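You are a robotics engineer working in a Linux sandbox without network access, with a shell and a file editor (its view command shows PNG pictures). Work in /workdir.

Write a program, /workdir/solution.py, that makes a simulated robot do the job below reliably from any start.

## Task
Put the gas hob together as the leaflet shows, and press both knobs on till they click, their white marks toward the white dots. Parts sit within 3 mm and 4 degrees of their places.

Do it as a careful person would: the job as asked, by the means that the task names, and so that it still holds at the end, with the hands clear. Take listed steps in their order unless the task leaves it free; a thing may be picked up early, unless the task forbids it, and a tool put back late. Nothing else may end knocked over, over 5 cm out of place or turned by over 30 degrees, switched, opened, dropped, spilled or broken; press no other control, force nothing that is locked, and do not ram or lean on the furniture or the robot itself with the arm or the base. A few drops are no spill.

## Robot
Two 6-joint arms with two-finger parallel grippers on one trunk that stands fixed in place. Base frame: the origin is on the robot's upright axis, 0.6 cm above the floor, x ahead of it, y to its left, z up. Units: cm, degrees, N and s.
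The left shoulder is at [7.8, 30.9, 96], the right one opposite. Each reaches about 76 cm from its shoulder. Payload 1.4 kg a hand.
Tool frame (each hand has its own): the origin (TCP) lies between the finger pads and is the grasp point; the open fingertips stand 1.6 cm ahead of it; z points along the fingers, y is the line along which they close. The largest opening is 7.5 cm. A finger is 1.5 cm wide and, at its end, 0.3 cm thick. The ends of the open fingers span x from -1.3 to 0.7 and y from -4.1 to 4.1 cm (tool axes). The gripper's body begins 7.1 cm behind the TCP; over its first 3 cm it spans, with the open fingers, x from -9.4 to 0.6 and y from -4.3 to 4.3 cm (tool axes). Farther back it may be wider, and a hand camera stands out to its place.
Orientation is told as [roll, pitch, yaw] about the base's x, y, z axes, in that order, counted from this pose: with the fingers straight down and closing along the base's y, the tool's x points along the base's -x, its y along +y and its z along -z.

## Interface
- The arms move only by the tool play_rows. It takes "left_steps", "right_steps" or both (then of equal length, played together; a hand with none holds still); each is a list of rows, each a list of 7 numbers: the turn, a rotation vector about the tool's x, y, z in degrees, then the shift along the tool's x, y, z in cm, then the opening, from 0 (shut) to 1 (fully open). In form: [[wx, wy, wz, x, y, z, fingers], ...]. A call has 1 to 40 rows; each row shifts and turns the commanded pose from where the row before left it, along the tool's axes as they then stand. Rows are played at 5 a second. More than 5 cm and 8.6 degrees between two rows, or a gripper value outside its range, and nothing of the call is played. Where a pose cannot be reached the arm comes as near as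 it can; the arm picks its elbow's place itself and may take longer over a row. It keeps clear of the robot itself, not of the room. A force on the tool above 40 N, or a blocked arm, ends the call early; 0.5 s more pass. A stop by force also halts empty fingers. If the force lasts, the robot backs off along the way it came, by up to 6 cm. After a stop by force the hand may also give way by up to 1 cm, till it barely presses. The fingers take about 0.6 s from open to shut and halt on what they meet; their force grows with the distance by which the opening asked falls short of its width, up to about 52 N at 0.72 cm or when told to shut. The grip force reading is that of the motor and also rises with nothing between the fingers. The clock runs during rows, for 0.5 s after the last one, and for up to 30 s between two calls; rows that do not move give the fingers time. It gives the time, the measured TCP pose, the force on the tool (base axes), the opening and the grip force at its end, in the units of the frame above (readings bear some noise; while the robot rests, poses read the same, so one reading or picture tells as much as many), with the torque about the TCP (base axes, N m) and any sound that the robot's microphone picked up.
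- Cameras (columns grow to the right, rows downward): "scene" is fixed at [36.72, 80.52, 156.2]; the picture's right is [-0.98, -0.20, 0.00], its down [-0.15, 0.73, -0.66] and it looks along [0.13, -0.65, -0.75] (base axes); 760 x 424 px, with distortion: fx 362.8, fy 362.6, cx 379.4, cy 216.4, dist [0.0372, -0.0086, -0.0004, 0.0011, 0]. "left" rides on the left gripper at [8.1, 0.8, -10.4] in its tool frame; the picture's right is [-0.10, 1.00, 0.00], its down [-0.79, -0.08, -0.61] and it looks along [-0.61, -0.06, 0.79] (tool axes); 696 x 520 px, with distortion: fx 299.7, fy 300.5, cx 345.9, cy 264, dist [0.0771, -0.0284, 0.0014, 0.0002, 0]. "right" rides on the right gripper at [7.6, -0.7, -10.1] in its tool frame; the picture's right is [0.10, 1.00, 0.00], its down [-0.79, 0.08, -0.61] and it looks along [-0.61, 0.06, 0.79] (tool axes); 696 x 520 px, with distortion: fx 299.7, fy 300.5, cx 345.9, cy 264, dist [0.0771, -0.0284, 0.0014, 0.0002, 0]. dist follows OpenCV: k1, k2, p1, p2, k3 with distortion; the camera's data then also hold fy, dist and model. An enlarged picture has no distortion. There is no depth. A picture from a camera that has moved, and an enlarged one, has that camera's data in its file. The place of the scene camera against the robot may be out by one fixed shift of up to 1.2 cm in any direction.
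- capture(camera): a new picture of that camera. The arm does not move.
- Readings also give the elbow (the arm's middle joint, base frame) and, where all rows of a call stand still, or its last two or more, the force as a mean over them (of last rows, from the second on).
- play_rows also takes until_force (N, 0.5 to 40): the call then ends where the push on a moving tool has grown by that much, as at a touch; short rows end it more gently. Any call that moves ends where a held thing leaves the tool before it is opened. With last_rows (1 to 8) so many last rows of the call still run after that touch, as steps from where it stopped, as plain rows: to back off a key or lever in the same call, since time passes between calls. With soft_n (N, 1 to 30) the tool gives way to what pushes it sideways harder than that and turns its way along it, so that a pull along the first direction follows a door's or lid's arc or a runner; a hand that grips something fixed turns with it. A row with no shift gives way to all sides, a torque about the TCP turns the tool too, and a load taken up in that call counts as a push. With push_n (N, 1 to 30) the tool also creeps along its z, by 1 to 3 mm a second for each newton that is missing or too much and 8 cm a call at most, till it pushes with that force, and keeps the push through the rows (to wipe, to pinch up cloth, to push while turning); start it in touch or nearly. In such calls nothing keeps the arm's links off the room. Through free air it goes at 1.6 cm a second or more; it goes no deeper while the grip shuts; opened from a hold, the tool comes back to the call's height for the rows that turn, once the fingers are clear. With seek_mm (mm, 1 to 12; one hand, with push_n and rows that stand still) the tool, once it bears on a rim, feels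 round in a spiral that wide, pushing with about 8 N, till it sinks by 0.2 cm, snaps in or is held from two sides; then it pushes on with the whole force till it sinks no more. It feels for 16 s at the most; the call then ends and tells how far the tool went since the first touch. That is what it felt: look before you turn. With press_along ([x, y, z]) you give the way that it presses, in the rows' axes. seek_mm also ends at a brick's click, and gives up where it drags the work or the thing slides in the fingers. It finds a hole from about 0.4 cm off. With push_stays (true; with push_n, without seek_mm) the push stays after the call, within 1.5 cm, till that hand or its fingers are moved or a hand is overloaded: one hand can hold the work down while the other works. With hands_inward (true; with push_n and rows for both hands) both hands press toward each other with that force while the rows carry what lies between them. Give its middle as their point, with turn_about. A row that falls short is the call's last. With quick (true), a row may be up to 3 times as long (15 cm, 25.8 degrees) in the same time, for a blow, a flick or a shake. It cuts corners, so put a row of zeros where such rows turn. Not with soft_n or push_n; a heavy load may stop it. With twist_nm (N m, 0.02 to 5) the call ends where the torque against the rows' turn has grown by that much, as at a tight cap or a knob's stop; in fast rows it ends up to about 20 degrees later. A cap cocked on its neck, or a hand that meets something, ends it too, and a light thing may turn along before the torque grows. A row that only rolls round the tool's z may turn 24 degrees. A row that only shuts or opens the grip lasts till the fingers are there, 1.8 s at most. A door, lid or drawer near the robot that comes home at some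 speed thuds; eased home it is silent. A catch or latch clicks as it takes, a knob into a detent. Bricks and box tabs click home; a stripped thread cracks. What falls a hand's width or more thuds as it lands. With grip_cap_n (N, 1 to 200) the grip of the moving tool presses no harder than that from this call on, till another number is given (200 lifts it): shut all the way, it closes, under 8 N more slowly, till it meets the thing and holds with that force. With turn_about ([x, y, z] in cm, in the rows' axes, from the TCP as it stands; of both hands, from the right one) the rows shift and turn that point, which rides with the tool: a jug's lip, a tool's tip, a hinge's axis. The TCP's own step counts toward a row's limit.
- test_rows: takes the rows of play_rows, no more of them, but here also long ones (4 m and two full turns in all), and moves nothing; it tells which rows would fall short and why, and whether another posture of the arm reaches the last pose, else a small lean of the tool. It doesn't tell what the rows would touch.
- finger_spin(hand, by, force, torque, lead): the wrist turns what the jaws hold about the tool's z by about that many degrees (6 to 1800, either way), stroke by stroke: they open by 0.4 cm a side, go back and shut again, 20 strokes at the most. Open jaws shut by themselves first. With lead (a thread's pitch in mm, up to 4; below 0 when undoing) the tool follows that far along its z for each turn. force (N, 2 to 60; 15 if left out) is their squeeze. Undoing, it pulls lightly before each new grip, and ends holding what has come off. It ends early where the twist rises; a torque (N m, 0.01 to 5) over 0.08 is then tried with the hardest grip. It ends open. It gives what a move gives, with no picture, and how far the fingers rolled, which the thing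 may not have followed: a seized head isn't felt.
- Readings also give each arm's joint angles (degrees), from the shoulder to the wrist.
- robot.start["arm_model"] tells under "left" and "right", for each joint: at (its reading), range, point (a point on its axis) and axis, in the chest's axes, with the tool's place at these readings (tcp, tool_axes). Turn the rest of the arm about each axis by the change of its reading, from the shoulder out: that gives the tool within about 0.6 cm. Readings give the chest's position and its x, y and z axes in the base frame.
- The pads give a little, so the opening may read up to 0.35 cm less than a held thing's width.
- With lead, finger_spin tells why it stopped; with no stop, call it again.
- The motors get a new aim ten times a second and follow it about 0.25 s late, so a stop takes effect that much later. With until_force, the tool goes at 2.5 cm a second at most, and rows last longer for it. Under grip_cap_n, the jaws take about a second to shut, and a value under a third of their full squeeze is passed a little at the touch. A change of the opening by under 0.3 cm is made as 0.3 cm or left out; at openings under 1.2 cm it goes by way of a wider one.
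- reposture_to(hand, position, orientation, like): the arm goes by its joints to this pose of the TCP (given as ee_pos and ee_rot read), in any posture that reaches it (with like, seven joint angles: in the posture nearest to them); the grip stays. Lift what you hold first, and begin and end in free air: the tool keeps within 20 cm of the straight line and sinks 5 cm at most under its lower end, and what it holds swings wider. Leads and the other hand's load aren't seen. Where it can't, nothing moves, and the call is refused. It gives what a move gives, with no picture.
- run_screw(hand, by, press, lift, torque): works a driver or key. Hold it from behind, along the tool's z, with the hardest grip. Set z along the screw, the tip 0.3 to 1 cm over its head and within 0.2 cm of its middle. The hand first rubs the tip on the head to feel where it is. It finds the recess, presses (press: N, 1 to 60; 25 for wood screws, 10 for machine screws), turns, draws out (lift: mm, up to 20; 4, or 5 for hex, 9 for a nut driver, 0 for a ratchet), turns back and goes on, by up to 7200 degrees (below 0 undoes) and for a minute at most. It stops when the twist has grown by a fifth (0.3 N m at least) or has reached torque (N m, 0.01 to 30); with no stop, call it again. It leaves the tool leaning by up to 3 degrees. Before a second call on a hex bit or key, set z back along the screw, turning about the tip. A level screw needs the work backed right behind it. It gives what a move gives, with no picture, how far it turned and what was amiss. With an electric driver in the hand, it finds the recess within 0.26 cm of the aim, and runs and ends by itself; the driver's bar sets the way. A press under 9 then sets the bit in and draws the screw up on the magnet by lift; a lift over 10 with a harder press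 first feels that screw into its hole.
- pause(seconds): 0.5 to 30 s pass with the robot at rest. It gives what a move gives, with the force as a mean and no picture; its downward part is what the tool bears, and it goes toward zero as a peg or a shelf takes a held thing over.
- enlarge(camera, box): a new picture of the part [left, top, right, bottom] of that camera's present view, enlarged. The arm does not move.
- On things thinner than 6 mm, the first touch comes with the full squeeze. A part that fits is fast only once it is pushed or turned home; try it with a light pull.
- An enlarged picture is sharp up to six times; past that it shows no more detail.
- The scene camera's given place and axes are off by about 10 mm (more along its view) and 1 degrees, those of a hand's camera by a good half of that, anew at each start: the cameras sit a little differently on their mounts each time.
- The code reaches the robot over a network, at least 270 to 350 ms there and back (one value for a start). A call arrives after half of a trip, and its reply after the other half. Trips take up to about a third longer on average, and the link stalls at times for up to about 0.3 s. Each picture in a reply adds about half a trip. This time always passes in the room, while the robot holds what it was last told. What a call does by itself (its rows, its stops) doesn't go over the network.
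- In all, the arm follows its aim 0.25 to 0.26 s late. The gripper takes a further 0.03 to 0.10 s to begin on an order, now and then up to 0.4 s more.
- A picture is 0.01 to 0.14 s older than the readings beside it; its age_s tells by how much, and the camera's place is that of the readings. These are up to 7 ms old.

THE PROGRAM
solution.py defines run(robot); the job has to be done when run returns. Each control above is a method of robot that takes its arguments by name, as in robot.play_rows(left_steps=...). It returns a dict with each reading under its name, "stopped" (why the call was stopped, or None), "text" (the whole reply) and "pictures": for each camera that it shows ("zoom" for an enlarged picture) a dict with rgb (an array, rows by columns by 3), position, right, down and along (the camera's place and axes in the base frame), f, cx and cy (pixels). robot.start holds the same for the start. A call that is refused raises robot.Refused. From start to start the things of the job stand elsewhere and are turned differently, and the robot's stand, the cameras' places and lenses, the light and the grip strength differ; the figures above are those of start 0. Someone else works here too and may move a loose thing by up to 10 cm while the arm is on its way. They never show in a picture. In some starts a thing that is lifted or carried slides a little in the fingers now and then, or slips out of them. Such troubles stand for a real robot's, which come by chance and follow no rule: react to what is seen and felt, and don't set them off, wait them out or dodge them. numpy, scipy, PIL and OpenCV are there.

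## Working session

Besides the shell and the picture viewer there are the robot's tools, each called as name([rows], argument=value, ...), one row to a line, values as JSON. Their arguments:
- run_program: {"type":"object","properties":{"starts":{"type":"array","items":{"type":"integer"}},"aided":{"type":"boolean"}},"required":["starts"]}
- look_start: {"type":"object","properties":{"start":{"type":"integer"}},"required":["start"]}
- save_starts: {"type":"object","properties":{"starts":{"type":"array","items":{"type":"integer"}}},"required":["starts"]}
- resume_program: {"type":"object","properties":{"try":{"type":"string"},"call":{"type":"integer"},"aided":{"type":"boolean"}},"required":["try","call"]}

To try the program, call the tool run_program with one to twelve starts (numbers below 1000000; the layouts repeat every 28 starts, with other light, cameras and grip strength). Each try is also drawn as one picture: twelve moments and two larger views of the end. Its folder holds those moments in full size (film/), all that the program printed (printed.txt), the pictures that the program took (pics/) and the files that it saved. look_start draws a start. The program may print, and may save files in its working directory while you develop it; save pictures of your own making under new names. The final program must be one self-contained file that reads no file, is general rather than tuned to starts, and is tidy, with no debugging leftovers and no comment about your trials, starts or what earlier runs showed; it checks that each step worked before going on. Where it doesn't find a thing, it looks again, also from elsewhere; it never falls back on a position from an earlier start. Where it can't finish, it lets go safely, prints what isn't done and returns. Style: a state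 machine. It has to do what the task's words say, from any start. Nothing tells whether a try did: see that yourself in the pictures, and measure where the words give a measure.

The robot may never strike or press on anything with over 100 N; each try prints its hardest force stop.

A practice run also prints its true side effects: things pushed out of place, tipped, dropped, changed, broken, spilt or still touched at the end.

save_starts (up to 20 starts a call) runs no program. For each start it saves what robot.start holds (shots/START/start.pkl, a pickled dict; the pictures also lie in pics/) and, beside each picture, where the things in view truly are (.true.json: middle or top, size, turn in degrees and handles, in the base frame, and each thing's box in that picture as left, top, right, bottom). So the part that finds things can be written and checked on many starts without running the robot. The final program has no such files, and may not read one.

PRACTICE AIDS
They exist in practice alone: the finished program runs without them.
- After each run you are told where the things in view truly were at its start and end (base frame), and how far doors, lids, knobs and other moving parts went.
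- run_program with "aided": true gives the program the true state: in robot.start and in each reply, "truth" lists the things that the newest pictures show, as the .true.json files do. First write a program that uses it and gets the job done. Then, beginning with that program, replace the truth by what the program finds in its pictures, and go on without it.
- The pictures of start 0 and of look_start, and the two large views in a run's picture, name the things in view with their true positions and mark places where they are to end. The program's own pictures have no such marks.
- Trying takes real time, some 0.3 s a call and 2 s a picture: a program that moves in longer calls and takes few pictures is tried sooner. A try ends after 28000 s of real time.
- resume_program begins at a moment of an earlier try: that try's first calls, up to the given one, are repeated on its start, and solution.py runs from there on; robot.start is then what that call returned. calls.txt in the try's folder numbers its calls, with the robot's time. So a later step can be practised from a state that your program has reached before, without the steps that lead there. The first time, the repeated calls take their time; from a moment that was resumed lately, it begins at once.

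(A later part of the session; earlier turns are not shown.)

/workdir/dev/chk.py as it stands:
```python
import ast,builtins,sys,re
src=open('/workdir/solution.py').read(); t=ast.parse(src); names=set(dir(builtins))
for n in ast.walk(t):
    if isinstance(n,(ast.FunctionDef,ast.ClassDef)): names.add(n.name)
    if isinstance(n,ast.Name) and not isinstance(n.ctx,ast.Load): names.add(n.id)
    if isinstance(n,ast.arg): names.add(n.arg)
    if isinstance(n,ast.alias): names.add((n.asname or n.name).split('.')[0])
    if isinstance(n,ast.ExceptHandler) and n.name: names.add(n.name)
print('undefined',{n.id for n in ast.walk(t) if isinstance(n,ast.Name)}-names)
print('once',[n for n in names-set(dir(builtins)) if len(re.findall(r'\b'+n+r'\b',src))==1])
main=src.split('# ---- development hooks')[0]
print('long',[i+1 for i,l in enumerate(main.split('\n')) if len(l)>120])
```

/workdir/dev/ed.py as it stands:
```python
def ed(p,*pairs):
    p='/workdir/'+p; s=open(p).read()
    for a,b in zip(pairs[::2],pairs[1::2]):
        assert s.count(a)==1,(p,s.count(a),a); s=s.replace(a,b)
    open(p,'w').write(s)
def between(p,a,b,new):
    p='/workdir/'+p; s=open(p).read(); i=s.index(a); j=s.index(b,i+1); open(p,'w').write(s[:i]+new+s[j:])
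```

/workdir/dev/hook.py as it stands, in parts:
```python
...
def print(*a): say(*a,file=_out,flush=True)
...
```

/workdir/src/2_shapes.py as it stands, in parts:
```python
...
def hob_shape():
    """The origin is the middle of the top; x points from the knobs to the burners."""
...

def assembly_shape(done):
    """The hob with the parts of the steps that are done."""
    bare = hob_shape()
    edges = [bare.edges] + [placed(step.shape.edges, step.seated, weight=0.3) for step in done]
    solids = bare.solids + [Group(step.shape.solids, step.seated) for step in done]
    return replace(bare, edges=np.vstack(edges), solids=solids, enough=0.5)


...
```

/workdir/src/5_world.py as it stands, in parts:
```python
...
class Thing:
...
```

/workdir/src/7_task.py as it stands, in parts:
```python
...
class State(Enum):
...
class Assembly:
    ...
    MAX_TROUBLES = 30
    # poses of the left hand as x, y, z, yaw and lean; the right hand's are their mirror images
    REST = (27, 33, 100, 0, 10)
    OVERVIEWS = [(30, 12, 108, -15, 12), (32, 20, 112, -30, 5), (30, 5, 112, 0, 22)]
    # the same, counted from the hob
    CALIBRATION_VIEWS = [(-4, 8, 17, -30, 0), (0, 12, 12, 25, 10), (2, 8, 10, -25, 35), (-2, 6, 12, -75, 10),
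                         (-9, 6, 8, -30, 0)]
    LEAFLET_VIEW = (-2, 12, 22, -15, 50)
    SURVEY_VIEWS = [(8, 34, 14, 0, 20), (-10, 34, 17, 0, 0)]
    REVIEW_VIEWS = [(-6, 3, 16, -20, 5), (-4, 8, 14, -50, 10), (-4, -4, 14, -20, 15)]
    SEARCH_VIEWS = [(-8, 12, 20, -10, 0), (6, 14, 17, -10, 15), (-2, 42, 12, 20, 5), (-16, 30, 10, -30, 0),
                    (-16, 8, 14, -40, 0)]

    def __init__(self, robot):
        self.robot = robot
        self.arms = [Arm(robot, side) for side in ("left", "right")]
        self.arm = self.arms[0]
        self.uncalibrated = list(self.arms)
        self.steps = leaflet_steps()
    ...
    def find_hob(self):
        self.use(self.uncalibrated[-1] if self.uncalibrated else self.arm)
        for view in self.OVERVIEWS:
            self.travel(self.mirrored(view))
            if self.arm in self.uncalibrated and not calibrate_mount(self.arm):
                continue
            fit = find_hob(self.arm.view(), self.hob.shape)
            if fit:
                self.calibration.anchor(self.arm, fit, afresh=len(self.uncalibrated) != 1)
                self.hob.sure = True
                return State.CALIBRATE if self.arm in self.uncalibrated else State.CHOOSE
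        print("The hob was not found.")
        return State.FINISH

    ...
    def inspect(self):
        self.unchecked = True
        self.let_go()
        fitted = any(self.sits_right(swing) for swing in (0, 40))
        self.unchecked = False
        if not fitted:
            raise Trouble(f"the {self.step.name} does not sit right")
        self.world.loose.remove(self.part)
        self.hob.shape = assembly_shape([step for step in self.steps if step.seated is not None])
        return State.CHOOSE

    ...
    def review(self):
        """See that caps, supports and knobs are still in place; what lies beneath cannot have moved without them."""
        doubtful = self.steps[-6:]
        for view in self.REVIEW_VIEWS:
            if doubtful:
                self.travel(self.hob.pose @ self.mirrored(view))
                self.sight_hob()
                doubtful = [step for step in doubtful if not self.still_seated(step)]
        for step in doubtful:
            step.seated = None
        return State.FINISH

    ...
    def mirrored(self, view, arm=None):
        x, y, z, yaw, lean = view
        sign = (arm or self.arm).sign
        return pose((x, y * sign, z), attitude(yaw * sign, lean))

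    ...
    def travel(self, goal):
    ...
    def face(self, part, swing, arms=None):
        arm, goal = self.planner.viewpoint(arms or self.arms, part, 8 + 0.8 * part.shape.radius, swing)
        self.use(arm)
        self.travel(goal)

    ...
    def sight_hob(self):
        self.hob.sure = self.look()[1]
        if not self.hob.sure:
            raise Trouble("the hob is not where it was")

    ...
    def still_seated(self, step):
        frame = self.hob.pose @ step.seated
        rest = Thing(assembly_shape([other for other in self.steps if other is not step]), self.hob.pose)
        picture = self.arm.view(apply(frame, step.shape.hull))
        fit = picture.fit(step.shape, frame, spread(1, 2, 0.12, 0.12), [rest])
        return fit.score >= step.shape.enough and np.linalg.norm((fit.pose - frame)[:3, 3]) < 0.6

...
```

View /workdir/view/a.png

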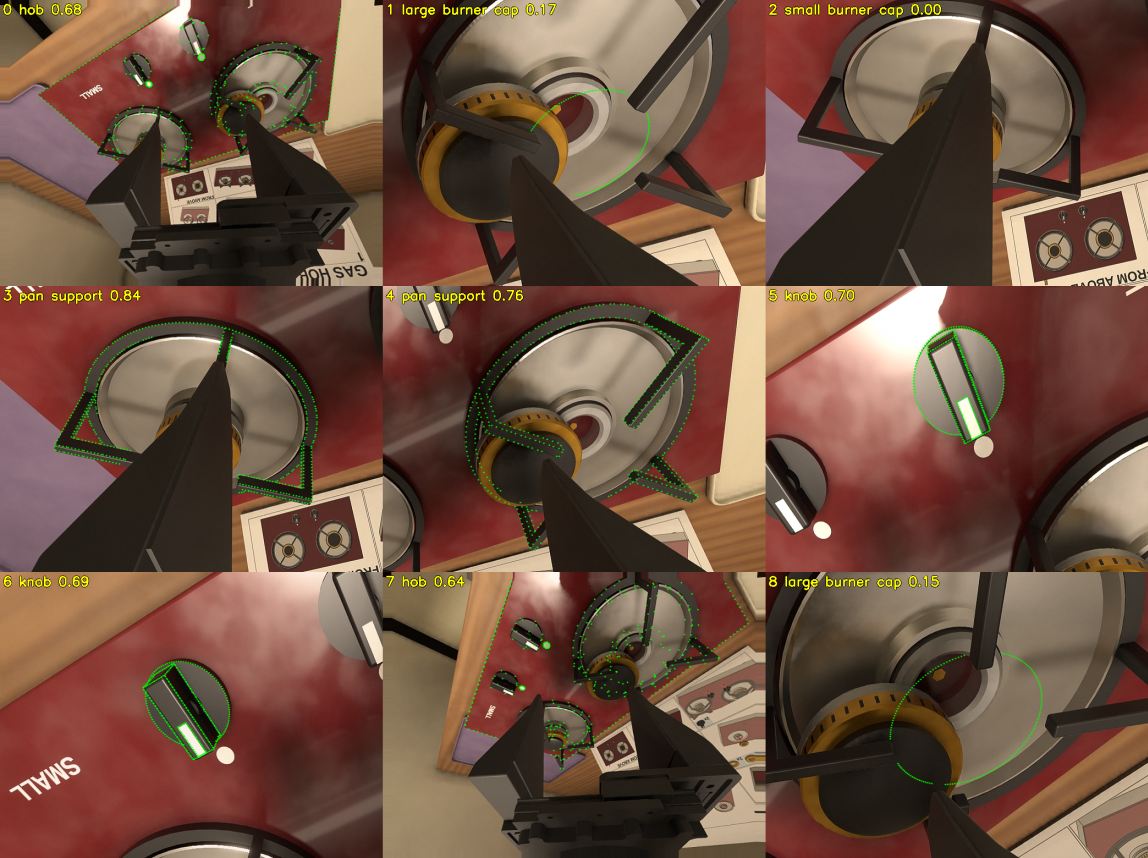

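```bash
cd /workdir && cat > /tmp/e.py <<'E'
exec(open('dev/ed.py').read())
between('src/7_task.py','        doubtful = self.steps[-6:]','        return State.FINISH','''        self.travel(self.hob.pose @ self.mirrored(self.REVIEW_VIEW))
        self.sight_hob()
        for step in [step for step in self.steps[-6:] if not self.still_seated(step)]:
            self.face(Thing(step.shape, self.hob.pose @ step.seated), 0)
            self.sight_hob()
            if not self.still_seated(step):
                step.seated = None
''')
ed('src/7_task.py','''    REVIEW_VIEWS = [(-6, 3, 16, -20, 5), (-4, 8, 14, -50, 10), (-4, -4, 14, -20, 15)]
''','',
'''    SURVEY_VIEWS = ''','''    REVIEW_VIEW = (-4, 0, 20, -12, 0)
    SURVEY_VIEWS = ''',
'assembly_shape([step for step in self.steps if step.seated is not None])','assembly_shape(self.steps)')
ed('src/2_shapes.py','''def assembly_shape(done):
    """The hob with the parts of the steps that are done."""
    bare = hob_shape()
''','''def assembly_shape(steps):
    """The hob with the parts of those steps that are done."""
    bare, done = hob_shape(), [step for step in steps if step.seated is not None]
''')
E
python3 /tmp/e.py; dev/mk.sh; python3 dev/chk.py; dev/mk.sh dev/hook.py; python3 -c "
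print(sorted(n%28 for n in [140,144,149,151,152,153,157,164,165,167]), sorted(n%28 for n in [281,282,283,285,288,294,295,296,300,301,302,303]))"
```

```text
undefined set()
once ['calibrate', 'inspect', 'press', 'review', 'locate', 'carry', 'recover', 'plan', 'offer', 'pick', 'approach', 'choose', 'lift', 'survey']
long []
[0, 4, 9, 11, 12, 13, 17, 24, 25, 27] [1, 2, 3, 5, 8, 14, 15, 16, 20, 21, 22, 23]
```

run_program(starts=[566,567,570,578,579,586,569,577,561,571,581,568])

```text
start 566: the program ran to its end; ended at 1243 s after 636 calls; force stops 0; side effects: none; picture: runs/039_start566/film.png
truly, at the start (base frame, cm): gas hob middle [42.6, 7.4, 77.7], turned -102.0 degrees; drip plate middle [67.7, 47.6, 74.8], turned 78.0 degrees; large burner base middle [68.5, 34.1, 75.4], turned 78.0 degrees; large flame ring middle [58.7, 36.2, 75.0], turned 78.0 degrees; large burner cap middle [49.3, 38.0, 74.9], turned 78.0 degrees; pan support middle [49.1, 51.5, 77.2], turned -102.0 degrees; drip plate middle [48.1, -37.7, 74.8], turned 77.0 degrees; small burner base middle [53.5, -24.5, 75.4], turned 160.0 degrees; small flame ring middle [44.6, -23.6, 75.0], turned 77.0 degrees; small burner cap middle [35.6, -19.1, 74.9], turned -112.0 degrees; pan support middle [29.6, -33.5, 77.2], turned -103.0 degrees; gas knob middle [41.4, 36.9, 75.4], turned -65.0 degrees; gas knob middle [27.1, -19.3, 75.4], turned -68.0 degrees; purple burner tray middle [39.3, -31.4, 74.4], turned -103.0 degrees; cream burner tray middle [57.1, 45.5, 74.4], turned -102.0 degrees
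truly, at the end (base frame, cm): gas hob middle [42.6, 7.4, 77.7], turned -102.0 degrees; drip plate middle [47.1, 17.7, 80.6], turned 32.0 degrees; large burner base middle [47.0, 17.6, 81.5], turned 49.0 degrees; large flame ring middle [47.0, 17.6, 83.0], turned 57.0 degrees; large burner cap middle [46.9, 17.6, 83.9], turned 51.0 degrees; pan support middle [47.1, 17.7, 83.0], turned 168.0 degrees; drip plate middle [42.6, -3.8, 80.6], turned 126.0 degrees; small burner base middle [42.5, -3.9, 81.5], turned -166.0 degrees; small flame ring middle [42.5, -4.0, 83.0], turned 96.0 degrees; small burner cap middle [42.6, -4.0, 83.9], turned -158.0 degrees; pan support middle [42.6, -3.9, 83.0], turned -102.0 degrees; gas knob middle [33.0, 14.1, 81.2], turned -101.0 degrees; gas knob middle [31.1, 5.3, 81.2], turned -103.0 degrees; purple burner tray middle [39.3, -31.4, 74.4], turned -103.0 degrees; cream burner tray middle [57.1, 45.5, 74.4], turned -102.0 degrees

start 567: the program ran to its end; ended at 1463 s after 692 calls; force stops 0; side effects: none; picture: runs/039_start567/film.png
truly, at the start (base frame, cm): gas hob middle [52.7, 7.0, 78.8], turned -95.0 degrees; drip plate middle [66.8, 50.9, 75.9], turned -176.0 degrees; large burner base middle [67.9, 36.7, 76.5], turned 87.0 degrees; large flame ring middle [57.9, 37.2, 76.1], turned 87.0 degrees; large burner cap middle [48.4, 37.5, 76.0], turned 87.0 degrees; pan support middle [46.0, 50.8, 78.3], turned -93.0 degrees; drip plate middle [56.5, -37.5, 75.9], turned 83.0 degrees; small burner base middle [63.6, -23.5, 76.5], turned -39.0 degrees; small flame ring middle [51.6, -23.8, 76.1], turned 83.0 degrees; small burner cap middle [45.2, -20.4, 76.0], turned 67.0 degrees;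 pan support middle [37.6, -35.3, 78.3], turned -97.0 degrees; gas knob middle [39.9, 37.7, 76.5], turned -128.0 degrees; gas knob middle [31.4, -22.5, 76.5], turned 152.0 degrees; purple burner tray middle [47.1, -32.2, 75.5], turned -97.0 degrees; cream burner tray middle [54.8, 46.2, 75.5], turned -93.0 degrees
truly, at the end (base frame, cm): gas hob middle [52.7, 7.0, 78.8], turned -95.0 degrees; drip plate middle [55.8, 17.8, 81.7], turned 164.0 degrees; large burner base middle [55.8, 17.8, 82.6], turned 37.0 degrees; large flame ring middle [55.7, 17.9, 84.1], turned 66.0 degrees; large burner cap middle [55.8, 17.9, 85.0], turned 52.0 degrees; pan support middle [55.8, 17.8, 84.1], turned 175.0 degrees; drip plate middle [53.9, -4.2, 81.7], turned 108.0 degrees; small burner base middle [53.9, -4.2, 82.6], turned -15.0 degrees; small flame ring middle [53.9, -4.3, 84.1], turned 93.0 degrees; small burner cap middle [53.9, -4.3, 85.0], turned 3.0 degrees; pan support middle [54.0, -4.3, 84.1], turned -5.0 degrees; gas knob middle [42.3, 12.4, 82.3], turned -94.0 degrees; gas knob middle [41.5, 3.4, 82.3], turned -96.0 degrees; purple burner tray middle [47.0, -32.2, 75.5], turned -97.0 degrees; cream burner tray middle [54.8, 46.2, 75.5], turned -93.0 degrees

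start 570: the program ran to its end; ended at 1097 s after 574 calls; force stops 0; side effects: none; picture: runs/039_start570/film.png
truly, at the start (base frame, cm): gas hob middle [46.2, 3.2, 77.5], turned -94.0 degrees; drip plate middle [61.3, 45.8, 74.6], turned 87.0 degrees; large burner base middle [64.1, 32.7, 75.3], turned 87.0 degrees; large flame ring middle [54.1, 33.1, 74.9], turned 87.0 degrees; large burner cap middle [44.6, 31.9, 74.8], turned -1.0 degrees; pan support middle [42.3, 46.7, 77.0], turned -93.0 degrees; drip plate middle [58.4, -42.4, 74.6], turned -95.0 degrees; small burner base middle [61.3, -24.6, 75.3], turned 177.0 degrees; small flame ring middle [51.2, -26.9, 74.9], turned 86.0 degrees; small burner cap middle [41.8, -26.1, 74.8], turned 86.0 degrees; pan support middle [37.9, -39.1, 77.0], turned -94.0 degrees; gas knob middle [33.5, 34.1, 75.2], turned -27.0 degrees; gas knob middle [35.7, -24.2, 75.2], turned -11.0 degrees; cream burner tray middle [51.1, 42.1, 74.3], turned -93.0 degrees; purple burner tray middle [47.2, -35.5, 74.3], turned -94.0 degrees
truly, at the end (base frame, cm): gas hob middle [46.2, 3.2, 77.5], turned -94.0 degrees; drip plate middle [49.2, 14.0, 80.4], turned 67.0 degrees; large burner base middle [49.2, 14.0, 81.4], turned 50.0 degrees; large flame ring middle [49.2, 14.1, 82.9], turned 56.0 degrees; large burner cap middle [49.2, 14.1, 83.8], turned -80.0 degrees; pan support middle [49.3, 14.0, 82.8], turned 176.0 degrees; drip plate middle [47.7, -7.9, 80.4], turned -53.0 degrees; small burner base middle [47.6, -7.9, 81.4], turned -157.0 degrees; small flame ring middle [47.6, -8.0, 82.9], turned 113.0 degrees; small burner cap middle [47.6, -8.0, 83.8], turned 98.0 degrees; pan support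 middle [47.7, -7.9, 82.8], turned -3.0 degrees; gas knob middle [35.8, 8.4, 81.1], turned -94.0 degrees; gas knob middle [35.2, -0.6, 81.1], turned -94.0 degrees; purple burner tray middle [47.2, -35.5, 74.3], turned -94.0 degrees; cream burner tray middle [51.1, 42.1, 74.3], turned -93.0 degrees

start 578: the program ran to its end; ended at 1134 s after 594 calls; force stops 0; side effects: none; picture: runs/039_start578/film.png
truly, at the start (base frame, cm): gas hob middle [43.0, 8.8, 78.0], turned -83.0 degrees; drip plate middle [53.5, 52.7, 75.1], turned 95.0 degrees; large burner base middle [58.2, 40.0, 75.8], turned 95.0 degrees; large flame ring middle [48.2, 39.1, 75.4], turned 95.0 degrees; large burner cap middle [38.8, 38.1, 75.3], turned 95.0 degrees; pan support middle [34.6, 50.9, 77.6], turned -85.0 degrees; drip plate middle [61.9, -33.7, 75.1], turned 94.0 degrees; small burner base middle [62.5, -19.0, 75.8], turned -140.0 degrees; small flame ring middle [54.4, -21.2, 75.4], turned 94.0 degrees; small burner cap middle [44.9, -21.7, 75.3], turned 94.0 degrees; pan support middle [41.2, -36.5, 77.6], turned -92.0 degrees; gas knob middle [30.3, 37.1, 75.7], turned -120.0 degrees; gas knob middle [34.7, -23.3, 75.7], turned -43.0 degrees; cream burner tray middle [43.9, 47.6, 74.8], turned -85.0 degrees; purple burner tray middle [51.6, -30.3, 74.8], turned -85.0 degrees
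truly, at the end (base frame, cm): gas hob middle [43.0, 8.8, 78.0], turned -83.0 degrees; drip plate middle [43.7, 20.0, 80.9], turned 58.0 degrees; large burner base middle [43.8, 20.1, 81.9], turned 42.0 degrees; large flame ring middle [43.7, 20.2, 83.4], turned 73.0 degrees; large burner cap middle [43.7, 20.2, 84.3], turned 88.0 degrees; pan support middle [43.8, 20.0, 83.4], turned -173.0 degrees; drip plate middle [46.6, -1.9, 80.9], turned 132.0 degrees; small burner base middle [46.5, -1.7, 81.9], turned -117.0 degrees; small flame ring middle [46.5, -1.9, 83.4], turned 116.0 degrees; small burner cap middle [46.5, -1.9, 84.3], turned 116.0 degrees; pan support middle [46.6, -1.7, 83.4], turned 7.0 degrees; gas knob middle [31.7, 11.9, 81.6], turned -82.0 degrees; gas knob middle [32.8, 3.0, 81.6], turned -83.0 degrees; cream burner tray middle [43.9, 47.6, 74.8], turned -85.0 degrees; purple burner tray middle [51.5, -30.3, 74.8], turned -86.0 degrees

start 579: the program ran to its end; ended at 1144 s after 600 calls; force stops 0; side effects: none; picture: runs/039_start579/film.png
truly, at the start (base frame, cm): gas hob middle [44.8, 1.5, 78.4], turned -91.0 degrees; drip plate middle [59.2, 44.3, 75.5], turned 89.0 degrees; large burner base middle [62.4, 31.2, 76.1], turned 89.0 degrees; large flame ring middle [52.4, 31.5, 75.7], turned 89.0 degrees; large burner cap middle [42.9, 31.5, 75.6], turned 89.0 degrees; pan support middle [40.2, 44.7, 77.9], turned -91.0 degrees; drip plate middle [55.1, -42.6, 75.5], turned 87.0 degrees; small burner base middle [59.3, -29.8, 76.1], turned 87.0 degrees; small flame ring middle [49.3, -29.3, 75.7], turned 87.0 degrees; small burner cap middle [39.4, -26.4, 75.6], turned 124.0 degrees; pan support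 middle [36.1, -41.6, 77.9], turned -93.0 degrees; gas knob middle [35.7, 30.0, 76.1], turned -94.0 degrees; gas knob middle [31.3, -28.0, 76.1], turned -58.0 degrees; cream burner tray middle [49.1, 40.3, 75.1], turned -91.0 degrees; purple burner tray middle [45.3, -37.9, 75.1], turned -93.0 degrees
truly, at the end (base frame, cm): gas hob middle [44.8, 1.5, 78.4], turned -91.0 degrees; drip plate middle [47.3, 12.6, 81.3], turned 43.0 degrees; large burner base middle [47.2, 12.5, 82.2], turned 41.0 degrees; large flame ring middle [47.2, 12.5, 83.7], turned 73.0 degrees; large burner cap middle [47.3, 12.6, 84.6], turned 87.0 degrees; pan support middle [47.3, 12.6, 83.7], turned 179.0 degrees; drip plate middle [46.7, -9.5, 81.3], turned 132.0 degrees; small burner base middle [46.7, -9.5, 82.2], turned 116.0 degrees; small flame ring middle [46.7, -9.6, 83.7], turned 116.0 degrees; small burner cap middle [46.8, -9.6, 84.6], turned 78.0 degrees; pan support middle [46.8, -9.5, 83.7], turned -1.0 degrees; gas knob middle [34.1, 6.3, 81.9], turned -91.0 degrees; gas knob middle [33.9, -2.7, 81.9], turned -92.0 degrees; purple burner tray middle [45.3, -37.9, 75.1], turned -93.0 degrees; cream burner tray middle [49.1, 40.3, 75.1], turned -91.0 degrees

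start 586: the program ran to its end; ended at 1131 s after 592 calls; force stops 0; side effects: none; picture: runs/039_start586/film.png
truly, at the start (base frame, cm): gas hob middle [47.4, 1.3, 77.7], turned -89.0 degrees; drip plate middle [62.3, 44.0, 74.8], turned 87.0 degrees; large burner base middle [72.4, 28.2, 75.0], turned 3.0 degrees; large flame ring middle [55.1, 31.4, 75.0], turned 87.0 degrees; large burner cap middle [45.6, 31.7, 74.9], turned 87.0 degrees; pan support middle [43.3, 45.0, 77.2], turned -93.0 degrees; drip plate middle [62.4, -40.5, 74.8], turned 179.0 degrees; small burner base middle [72.6, -27.2, 75.0], turned -175.0 degrees; small flame ring middle [54.4, -28.5, 75.0], turned 89.0 degrees; small burner cap middle [43.8, -25.6, 74.9], turned -66.0 degrees; pan support middle [41.7, -41.4, 77.2], turned -91.0 degrees; gas knob middle [37.1, 31.9, 75.4], turned -128.0 degrees; gas knob middle [36.7, -29.1, 75.4], turned -143.0 degrees; cream burner tray middle [52.1, 40.4, 74.4], turned -93.0 degrees; purple burner tray middle [50.8, -37.3, 74.4], turned -91.0 degrees
truly, at the end (base frame, cm): gas hob middle [47.4, 1.3, 77.7], turned -89.0 degrees; drip plate middle [49.2, 12.4, 80.6], turned 59.0 degrees; large burner base middle [49.3, 12.3, 81.5], turned -55.0 degrees; large flame ring middle [49.2, 12.3, 83.0], turned 76.0 degrees; large burner cap middle [49.2, 12.3, 83.9], turned 74.0 degrees; pan support middle [49.3, 12.3, 83.0], turned -179.0 degrees; drip plate middle [49.8, -9.6, 80.6], turned -132.0 degrees; small burner base middle [49.9, -9.7, 81.5], turned -107.0 degrees; small flame ring middle [49.8, -9.7, 83.0], turned 107.0 degrees; small burner cap middle [49.8, -9.7, 83.9], turned 26.0 degrees;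 pan support middle [50.0, -9.7, 83.0], turned 2.0 degrees; gas knob middle [36.5, 5.5, 81.2], turned -88.0 degrees; gas knob middle [36.7, -3.5, 81.2], turned -89.0 degrees; purple burner tray middle [50.8, -37.2, 74.4], turned -91.0 degrees; cream burner tray middle [52.1, 40.4, 74.4], turned -93.0 degrees

start 569: the program ran to its end; ended at 1230 s after 605 calls; force stops 0; side effects: none; picture: runs/039_start569/film.png
truly, at the start (base frame, cm): gas hob middle [41.2, 8.0, 78.7], turned -86.0 degrees; drip plate middle [56.7, 50.7, 75.8], turned 91.0 degrees; large burner base middle [64.2, 36.9, 76.4], turned -172.0 degrees; large flame ring middle [50.5, 37.6, 76.0], turned 91.0 degrees; large burner cap middle [41.0, 37.2, 75.9], turned 91.0 degrees; pan support middle [37.7, 50.3, 78.2], turned -89.0 degrees; drip plate middle [58.4, -34.6, 75.8], turned 91.0 degrees; small burner base middle [64.4, -18.9, 76.4], turned -137.0 degrees; small flame ring middle [51.7, -21.8, 76.0], turned 91.0 degrees; small burner cap middle [40.4, -22.5, 75.9], turned 26.0 degrees; pan support middle [39.4, -35.0, 78.2], turned -89.0 degrees; gas knob middle [31.0, 37.2, 76.4], turned 53.0 degrees; gas knob middle [32.3, -20.9, 76.4], turned -100.0 degrees; purple burner tray middle [48.3, -30.6, 75.4], turned -89.0 degrees; cream burner tray middle [46.8, 46.3, 75.4], turned -89.0 degrees
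truly, at the end (base frame, cm): gas hob middle [41.2, 8.0, 78.7], turned -86.0 degrees; drip plate middle [42.7, 19.2, 81.6], turned 35.0 degrees; large burner base middle [42.7, 19.2, 82.5], turned 142.0 degrees; large flame ring middle [42.6, 19.2, 84.0], turned 65.0 degrees; large burner cap middle [42.6, 19.2, 84.9], turned 50.0 degrees; pan support middle [42.8, 19.1, 84.0], turned -177.0 degrees; drip plate middle [44.2, -2.8, 81.6], turned 125.0 degrees; small burner base middle [44.0, -2.8, 82.5], turned -102.0 degrees; small flame ring middle [44.0, -2.8, 84.0], turned 110.0 degrees; small burner cap middle [44.0, -2.9, 84.9], turned 45.0 degrees; pan support middle [44.0, -2.8, 84.0], turned 4.0 degrees; gas knob middle [30.7, 2.8, 82.2], turned -86.0 degrees; gas knob middle [30.1, 11.8, 82.2], turned -86.0 degrees; purple burner tray middle [48.3, -30.6, 75.4], turned -89.0 degrees; cream burner tray middle [46.8, 46.3, 75.4], turned -89.0 degrees

start 577: the program ran to its end; ended at 1227 s after 631 calls; force stops 0; side effects: none; picture: runs/039_start577/film.png
truly, at the start (base frame, cm): gas hob middle [40.0, 8.4, 77.4], turned -75.0 degrees; drip plate middle [43.3, 53.4, 74.5], turned 102.0 degrees; large burner base middle [49.3, 41.4, 75.1], turned 102.0 degrees; large flame ring middle [39.5, 39.4, 74.7], turned 102.0 degrees; large burner cap middle [30.3, 37.3, 74.6], turned 102.0 degrees; pan support middle [24.7, 49.6, 76.9], turned -78.0 degrees; drip plate middle [65.4, -29.4, 74.5], turned 109.0 degrees; small burner base middle [64.6, -16.0, 75.1], turned 109.0 degrees; small flame ring middle [55.1, -19.2, 74.7], turned 109.0 degrees; small burner cap middle [46.1, -22.0, 74.6], turned 109.0 degrees; pan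 support middle [47.5, -35.5, 76.9], turned -71.0 degrees; gas knob middle [22.0, 35.4, 75.1], turned -113.0 degrees; gas knob middle [38.7, -26.0, 75.1], turned -147.0 degrees; purple burner tray middle [54.6, -28.6, 74.1], turned -71.0 degrees; hob leaflet middle [71.7, 16.5, 86.7], turned -87.0 degrees; cream burner tray middle [34.3, 47.3, 74.1], turned -78.0 degrees
truly, at the end (base frame, cm): gas hob middle [40.0, 8.4, 77.4], turned -75.0 degrees; drip plate middle [39.4, 19.5, 80.3], turned 58.0 degrees; large burner base middle [39.3, 19.7, 81.2], turned 72.0 degrees; large flame ring middle [39.3, 19.6, 82.7], turned 72.0 degrees; large burner cap middle [39.3, 19.7, 83.6], turned 42.0 degrees; pan support middle [39.4, 19.6, 82.7], turned -166.0 degrees; drip plate middle [44.9, -1.7, 80.3], turned -180.0 degrees; small burner base middle [44.8, -1.6, 81.2], turned 139.0 degrees; small flame ring middle [44.8, -1.6, 82.7], turned 123.0 degrees; small burner cap middle [44.7, -1.6, 83.6], turned 123.0 degrees; pan support middle [45.0, -1.6, 82.7], turned 15.0 degrees; gas knob middle [28.4, 10.1, 80.9], turned -75.0 degrees; gas knob middle [30.7, 1.4, 80.9], turned -76.0 degrees; cream burner tray middle [34.3, 47.3, 74.1], turned -78.0 degrees; purple burner tray middle [54.6, -28.6, 74.1], turned -71.0 degrees

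start 561: the program ran to its end; ended at 1315 s after 634 calls; force stops 0; side effects: none; picture: runs/039_start561/film.png
truly, at the start (base frame, cm): gas hob middle [48.8, 19.1, 77.2], turned -81.0 degrees; drip plate middle [54.6, 64.1, 74.3], turned 96.0 degrees; large burner base middle [59.5, 51.6, 74.9], turned 96.0 degrees; large flame ring middle [49.5, 50.5, 74.5], turned 96.0 degrees; large burner cap middle [40.1, 49.3, 74.4], turned 96.0 degrees; pan support middle [35.7, 62.1, 76.7], turned -84.0 degrees; drip plate middle [65.9, -23.8, 74.3], turned 96.0 degrees; small burner base middle [68.0, -10.5, 74.9], turned 96.0 degrees; small flame ring middle [58.8, -9.8, 74.5], turned 67.0 degrees; small burner cap middle [48.6, -12.3, 74.4], turned 96.0 degrees; pan support middle [47.0, -25.7, 76.7], turned -84.0 degrees; gas knob middle [32.7, 45.9, 74.9], turned -150.0 degrees; gas knob middle [40.1, -12.9, 74.9], turned -49.0 degrees; purple burner tray middle [55.5, -20.6, 73.9], turned -84.0 degrees
truly, at the end (base frame, cm): gas hob middle [48.8, 19.1, 77.2], turned -81.0 degrees; drip plate middle [49.5, 30.3, 80.1], turned 43.0 degrees; large burner base middle [49.3, 30.3, 81.0], turned 93.0 degrees; large flame ring middle [49.2, 30.3, 82.5], turned 45.0 degrees; large burner cap middle [49.3, 30.3, 83.4], turned 59.0 degrees; pan support middle [49.4, 30.4, 82.5], turned -172.0 degrees; drip plate middle [52.6, 8.6, 80.1], turned 89.0 degrees; small burner base middle [52.6, 8.6, 81.0], turned 118.0 degrees; small flame ring middle [52.5, 8.7, 82.5], turned 32.0 degrees; small burner cap middle [52.5, 8.6, 83.4], turned 73.0 degrees; pan support middle [52.6, 8.6, 82.5], turned 8.0 degrees; gas knob middle [37.5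, 22.0, 80.7], turned -81.0 degrees; gas knob middle [38.8, 13.1, 80.7], turned -82.0 degrees; purple burner tray middle [55.5, -20.6, 73.9], turned -84.0 degrees; cream burner tray middle [45.1, 58.9, 73.9], turned -84.0 degrees

start 571: the program ran to its end; ended at 1258 s after 637 calls; force stops 0; side effects: none; picture: runs/039_start571/film.png
truly, at the start (base frame, cm): gas hob middle [43.8, 12.5, 78.3], turned -78.0 degrees; drip plate middle [48.3, 57.1, 75.4], turned 102.0 degrees; large burner base middle [54.4, 45.1, 76.0], turned 102.0 degrees; large flame ring middle [44.6, 43.0, 75.6], turned 102.0 degrees; large burner cap middle [35.3, 40.9, 75.5], turned 102.0 degrees; pan support middle [29.7, 53.2, 77.8], turned -78.0 degrees; drip plate middle [65.8, -27.2, 75.4], turned 104.0 degrees; small burner base middle [69.1, -9.5, 76.0], turned 16.0 degrees; small flame ring middle [56.3, -16.2, 75.6], turned 104.0 degrees; small burner cap middle [48.2, -15.4, 75.5], turned 155.0 degrees; pan support middle [47.4, -31.8, 77.8], turned -76.0 degrees; gas knob middle [27.1, 38.9, 76.0], turned -113.0 degrees; gas knob middle [36.3, -21.1, 76.0], turned 59.0 degrees; purple burner tray middle [55.1, -25.6, 75.0], turned -76.0 degrees; cream burner tray middle [39.4, 50.9, 75.0], turned -78.0 degrees
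truly, at the end (base frame, cm): gas hob middle [43.8, 12.5, 78.3], turned -78.0 degrees; drip plate middle [43.8, 23.6, 81.2], turned 69.0 degrees; large burner base middle [43.7, 23.6, 82.1], turned 70.0 degrees; large flame ring middle [43.7, 23.5, 83.6], turned 71.0 degrees; large burner cap middle [43.7, 23.5, 84.5], turned 70.0 degrees; pan support middle [43.9, 23.7, 83.6], turned -168.0 degrees; drip plate middle [48.3, 2.1, 81.2], turned 131.0 degrees; small burner base middle [48.3, 2.2, 82.1], turned 43.0 degrees; small flame ring middle [48.2, 2.2, 83.6], turned 131.0 degrees; small burner cap middle [48.2, 2.2, 84.5], turned 107.0 degrees; pan support middle [48.3, 2.2, 83.6], turned 12.0 degrees; gas knob middle [32.3, 14.7, 81.8], turned -78.0 degrees; gas knob middle [34.2, 5.9, 81.8], turned -77.0 degrees; cream burner tray middle [39.4, 50.9, 75.0], turned -78.0 degrees; purple burner tray middle [55.1, -25.6, 75.0], turned -76.0 degrees

start 581: the program ran to its end; ended at 1199 s after 602 calls; force stops 0; side effects: none; picture: runs/039_start581/film.png
truly, at the start (base frame, cm): gas hob middle [50.0, 12.0, 77.4], turned -83.0 degrees; drip plate middle [57.9, 56.1, 74.5], turned 97.0 degrees; large burner base middle [67.4, 42.0, 75.2], turned -43.0 degrees; large flame ring middle [53.1, 42.4, 74.8], turned 97.0 degrees; large burner cap middle [43.7, 41.0, 74.7], turned 97.0 degrees; pan support middle [39.0, 53.7, 77.0], turned -83.0 degrees; drip plate middle [68.0, -30.1, 74.5], turned -169.0 degrees; small burner base middle [73.8, -11.6, 75.2], turned 32.0 degrees; small flame ring middle [60.7, -16.5, 74.8], turned 97.0 degrees; small burner cap middle [49.8, -16.5, 74.7], turned -170.0 degrees; pan support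 middle [50.0, -31.0, 77.0], turned -83.0 degrees; gas knob middle [35.6, 40.5, 75.1], turned -87.0 degrees; gas knob middle [42.8, -18.4, 75.1], turned -48.0 degrees; cream burner tray middle [48.5, 50.7, 74.2], turned -83.0 degrees; purple burner tray middle [58.4, -25.7, 74.2], turned -83.0 degrees
truly, at the end (base frame, cm): gas hob middle [50.0, 12.0, 77.4], turned -83.0 degrees; drip plate middle [50.8, 23.2, 80.3], turned 74.0 degrees; large burner base middle [50.7, 23.3, 81.3], turned -66.0 degrees; large flame ring middle [50.6, 23.4, 82.8], turned 75.0 degrees; large burner cap middle [50.7, 23.3, 83.7], turned 74.0 degrees; pan support middle [50.8, 23.2, 82.8], turned -173.0 degrees; drip plate middle [53.6, 1.3, 80.3], turned -87.0 degrees; small burner base middle [53.5, 1.4, 81.3], turned 100.0 degrees; small flame ring middle [53.5, 1.3, 82.8], turned 119.0 degrees; small burner cap middle [53.5, 1.3, 83.7], turned -162.0 degrees; pan support middle [53.6, 1.4, 82.8], turned 7.0 degrees; gas knob middle [38.7, 15.1, 81.0], turned -83.0 degrees; gas knob middle [39.8, 6.2, 81.0], turned -83.0 degrees; cream burner tray middle [48.5, 50.7, 74.2], turned -83.0 degrees; purple burner tray middle [58.4, -25.7, 74.2], turned -83.0 degrees

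start 568: the program ran to its end; ended at 1275 s after 641 calls; force stops 0; side effects: none; picture: runs/039_start568/film.png
truly, at the start (base frame, cm): gas hob middle [47.9, 13.3, 78.4], turned -75.0 degrees; drip plate middle [50.0, 58.0, 75.5], turned 105.0 degrees; large burner base middle [56.7, 46.3, 76.2], turned 105.0 degrees; large flame ring middle [47.0, 43.8, 75.8], turned 105.0 degrees; large burner cap middle [37.9, 41.1, 75.7], turned 105.0 degrees; pan support middle [31.6, 53.1, 77.9], turned -75.0 degrees; drip plate middle [71.9, -24.5, 75.5], turned 105.0 degrees; small burner base middle [74.6, -7.0, 76.2], turned -159.0 degrees; small flame ring middle [62.3, -13.6, 75.8], turned 105.0 degrees; small burner cap middle [54.7, -13.1, 75.7], turned 102.0 degrees; pan support middle [53.5, -29.4, 77.9], turned -75.0 degrees; gas knob middle [29.7, 38.8, 76.1], turned -110.0 degrees; gas knob middle [44.8, -17.9, 76.1], turned -40.0 degrees; purple burner tray middle [61.1, -23.0, 75.2], turned -75.0 degrees
truly, at the end (base frame, cm): gas hob middle [47.9, 13.3, 78.4], turned -75.0 degrees; drip plate middle [47.1, 24.6, 81.3], turned 60.0 degrees; large burner base middle [47.2, 24.5, 82.3], turned 106.0 degrees; large flame ring middle [47.1, 24.6, 83.8], turned 90.0 degrees; large burner cap middle [47.2, 24.5, 84.7], turned 75.0 degrees; pan support middle [47.2, 24.4, 83.7], turned -165.0 degrees; drip plate middle [52.9, 3.1, 81.3], turned -171.0 degrees; small burner base middle [52.8, 3.1, 82.3], turned -115.0 degrees; small flame ring middle [52.9, 3.1, 83.8], turned 120.0 degrees; small burner cap middle [52.8, 3.1, 84.7], turned 57.0 degrees; pan support middle [52.8, 3.1, 83.7], turned 15.0 degrees; gas knob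 middle [36.3, 14.9, 82.0], turned -75.0 degrees; gas knob middle [38.6, 6.2, 82.0], turned -75.0 degrees; cream burner tray middle [41.4, 51.4, 75.2], turned -75.0 degrees; purple burner tray middle [61.1, -23.0, 75.2], turned -75.0 degrees
```

```bash
cd /workdir && ls runs/039_start566; cat dev/tu.py | head -20; python3 dev/t.py 039; for d in runs/039*; do echo $d $(tail -1 $d/log.txt) $(grep -c still_seated $d/log.txt) $(grep still_seated $d/log.txt | sed 's/.* sc \([0-9.]*\) n \([0-9]*\).*/\1:\2/'); done; grep -B2 -A1 "cap_n': 36" runs/039*/log.txt | sed 's/runs.039_start//; s/.log.txt//' | tr '\n' ' ' | sed "s/ -- /\n/g; s/shut {'grip_cap_n'://g; s/  */ /g"
```

```text
calls.txt
film
film.png
log.pkl
log.txt
pics
printed.txt
solution.py
exec(open('/workdir/dev/S.py').read())
import time
def show(p,part,fits,n):
    return [label(dots(cv2.resize(p.rgb,(696,520)),p.project(apply(f.pose,p.outline(part.shape,f.pose,())[0][:,:3]))*696/p.size[0]),f'{f.score:.2f} n{f.length:.0f} t{tilt_of(f.pose):.0f} z{f.pose[2,3]:.1f}') for f in fits[:n]]
def brief(fits,n=8): return ' | '.join(f'{f.score:.2f} n{f.length:.0f} t{tilt_of(f.pose):.0f} {f.pose[:3,3].round(1)}' for f in fits[:n])
def enh(p,g=6): return np.clip((cv2.GaussianBlur(p.rgb,(0,0),1).astype(float)-15*(g>1.5))*g,0,255).astype(np.uint8)
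def crop(p,im,c,r):
    u=p.project(c); k=r*p.focal[0]/np.linalg.norm(c-p.eye); s=260/k
    M=np.array([[s,0,260-s*u[0]],[0,s,260-s*u[1]]]); return cv2.warpAffine(im,M,(520,520),flags=cv2.INTER_CUBIC),M
def over(p,sh,ps,g=1,r=None,t=''):
    im,M=crop(p,enh(p,g),apply(ps,sh.hull).mean(0),r or sh.radius*1.35)
    return label(dots(im,p.project(apply(ps,p.outline(sh,ps,())[0][:,:3]))@M[:,:2].T+M[:,2]),t)
def tune(p,mk,x,g,others=()):
    x=np.array(x,float); g=p.fit(mk(*x),g,spread(3,3,0.4,0.4),others,starts=400).pose
    for it in range(3):
        for i in range(len(x)):
            c=[]
            for d in np.arange(-0.1,0.101,0.02):
                y=x.copy(); y[i]+=d; r=p.fit(mk(*y),g,spread(2,2,0.2,0.2),others,starts=20); c.append((r.evidence,d,r))
            _,d,r=max(c,key=lambda z:z[0]); x[i]+=d; g=r.pose
## 039_start561
298 large base/l: lw:4C@59,51,74 [324 SLIP] lw:4C@59,49,74
762 pan support/l: lw:1C@35,62,74 [787 SLIP] lw:1C@36,62,74
 [1002 The hob is assembled.] real 1535
## 039_start566
513 large flame ring/l: lw:4C@58,37,74 [542 SLIP] lw:3C@58,38,74 [648 SLIP] lw:3C@56,38,74
 [1093 The hob is assembled.] real 1506
## 039_start567
374 large base/l: lw:9C@68,36,76 [400 PICK: the fingers do not get to it] lw:9C@68,36,76
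750 small cap/s: r:3C@45,-21,76 [785 PICK: the fingers have not closed well on it] r:8C@45,-21,76
989 pan support/l: lw:1C@46,51,75 [1018 APPROACH: it has been moved] lw:1C@54,46,76
 [1359 The hob is assembled.] real 1815
## 039_start568
189 drip plate/s: rw:14C@71,-24,75 [222 SLIP] rw:13C@71,-24,75
 [891 The hob is assembled.] real 1562
## 039_start569
 [871 The hob is assembled.] real 1474
## 039_start570
 [818 The hob is assembled.] real 1365
## 039_start571
 [897 The hob is assembled.] real 1559
## 039_start577
 [889 The hob is assembled.] real 1583
## 039_start578
 [774 The hob is assembled.] real 1315
## 039_start579
 [806 The hob is assembled.] real 1423
## 039_start581
 [818 The hob is assembled.] real 1444
## 039_start586
 [765 The hob is assembled.] real 1414
runs/039_start561 The hob is assembled. 6 0.95:200 0.90:95 0.81:1241 0.79:1158 0.71:223 0.78:405
runs/039_start566 The hob is assembled. 6 0.95:150 0.95:178 0.81:1573 0.81:1457 0.80:347 0.72:150
runs/039_start567 The hob is assembled. 6 0.90:151 0.93:53 0.84:1114 0.78:1310 0.71:359 0.80:492
runs/039_start568 The hob is assembled. 6 0.91:141 0.96:56 0.78:1087 0.76:1309 0.69:474 0.75:416
runs/039_start569 The hob is assembled. 6 0.93:183 0.93:85 0.82:1249 0.77:1278 0.76:392 0.60:430
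runs/039_start570 The hob is assembled. 7 0.92:149 0.94:166 0.74:1598 0.76:1384 0.70:276 0.00:0 0.64:443
runs/039_start571 The hob is assembled. 6 0.95:185 0.94:83 0.83:1226 0.79:1271 0.78:395 0.63:419
runs/039_start577 The hob is assembled. 7 0.95:148 0.97:158 0.79:1459 0.80:1290 0.80:296 0.00:0 0.68:468
runs/039_start578 The hob is assembled. 6 0.90:137 0.92:150 0.79:1484 0.79:1345 0.62:428 0.77:278
runs/039_start579 The hob is assembled. 6 0.95:153 0.96:166 0.80:1435 0.81:1271 0.76:330 0.61:63
runs/039_start581 The hob is assembled. 6 0.95:155 0.91:102 0.76:1209 0.77:1304 0.67:431 0.74:411
runs/039_start586 The hob is assembled. 7 0.95:154 0.95:170 0.78:1500 0.80:1383 0.58:51 0.00:0 0.54:467
569- 7} 0.57 10.6 569- 200} 0.57 11.4 569: 36} 0.56 32.9 569- 200} 0.55 54.0
578- 7} 0.44 10.6 578- 200} 0.44 10.2 578: 36} 0.38 32.6 578- 200} 0.36 53.9 
```

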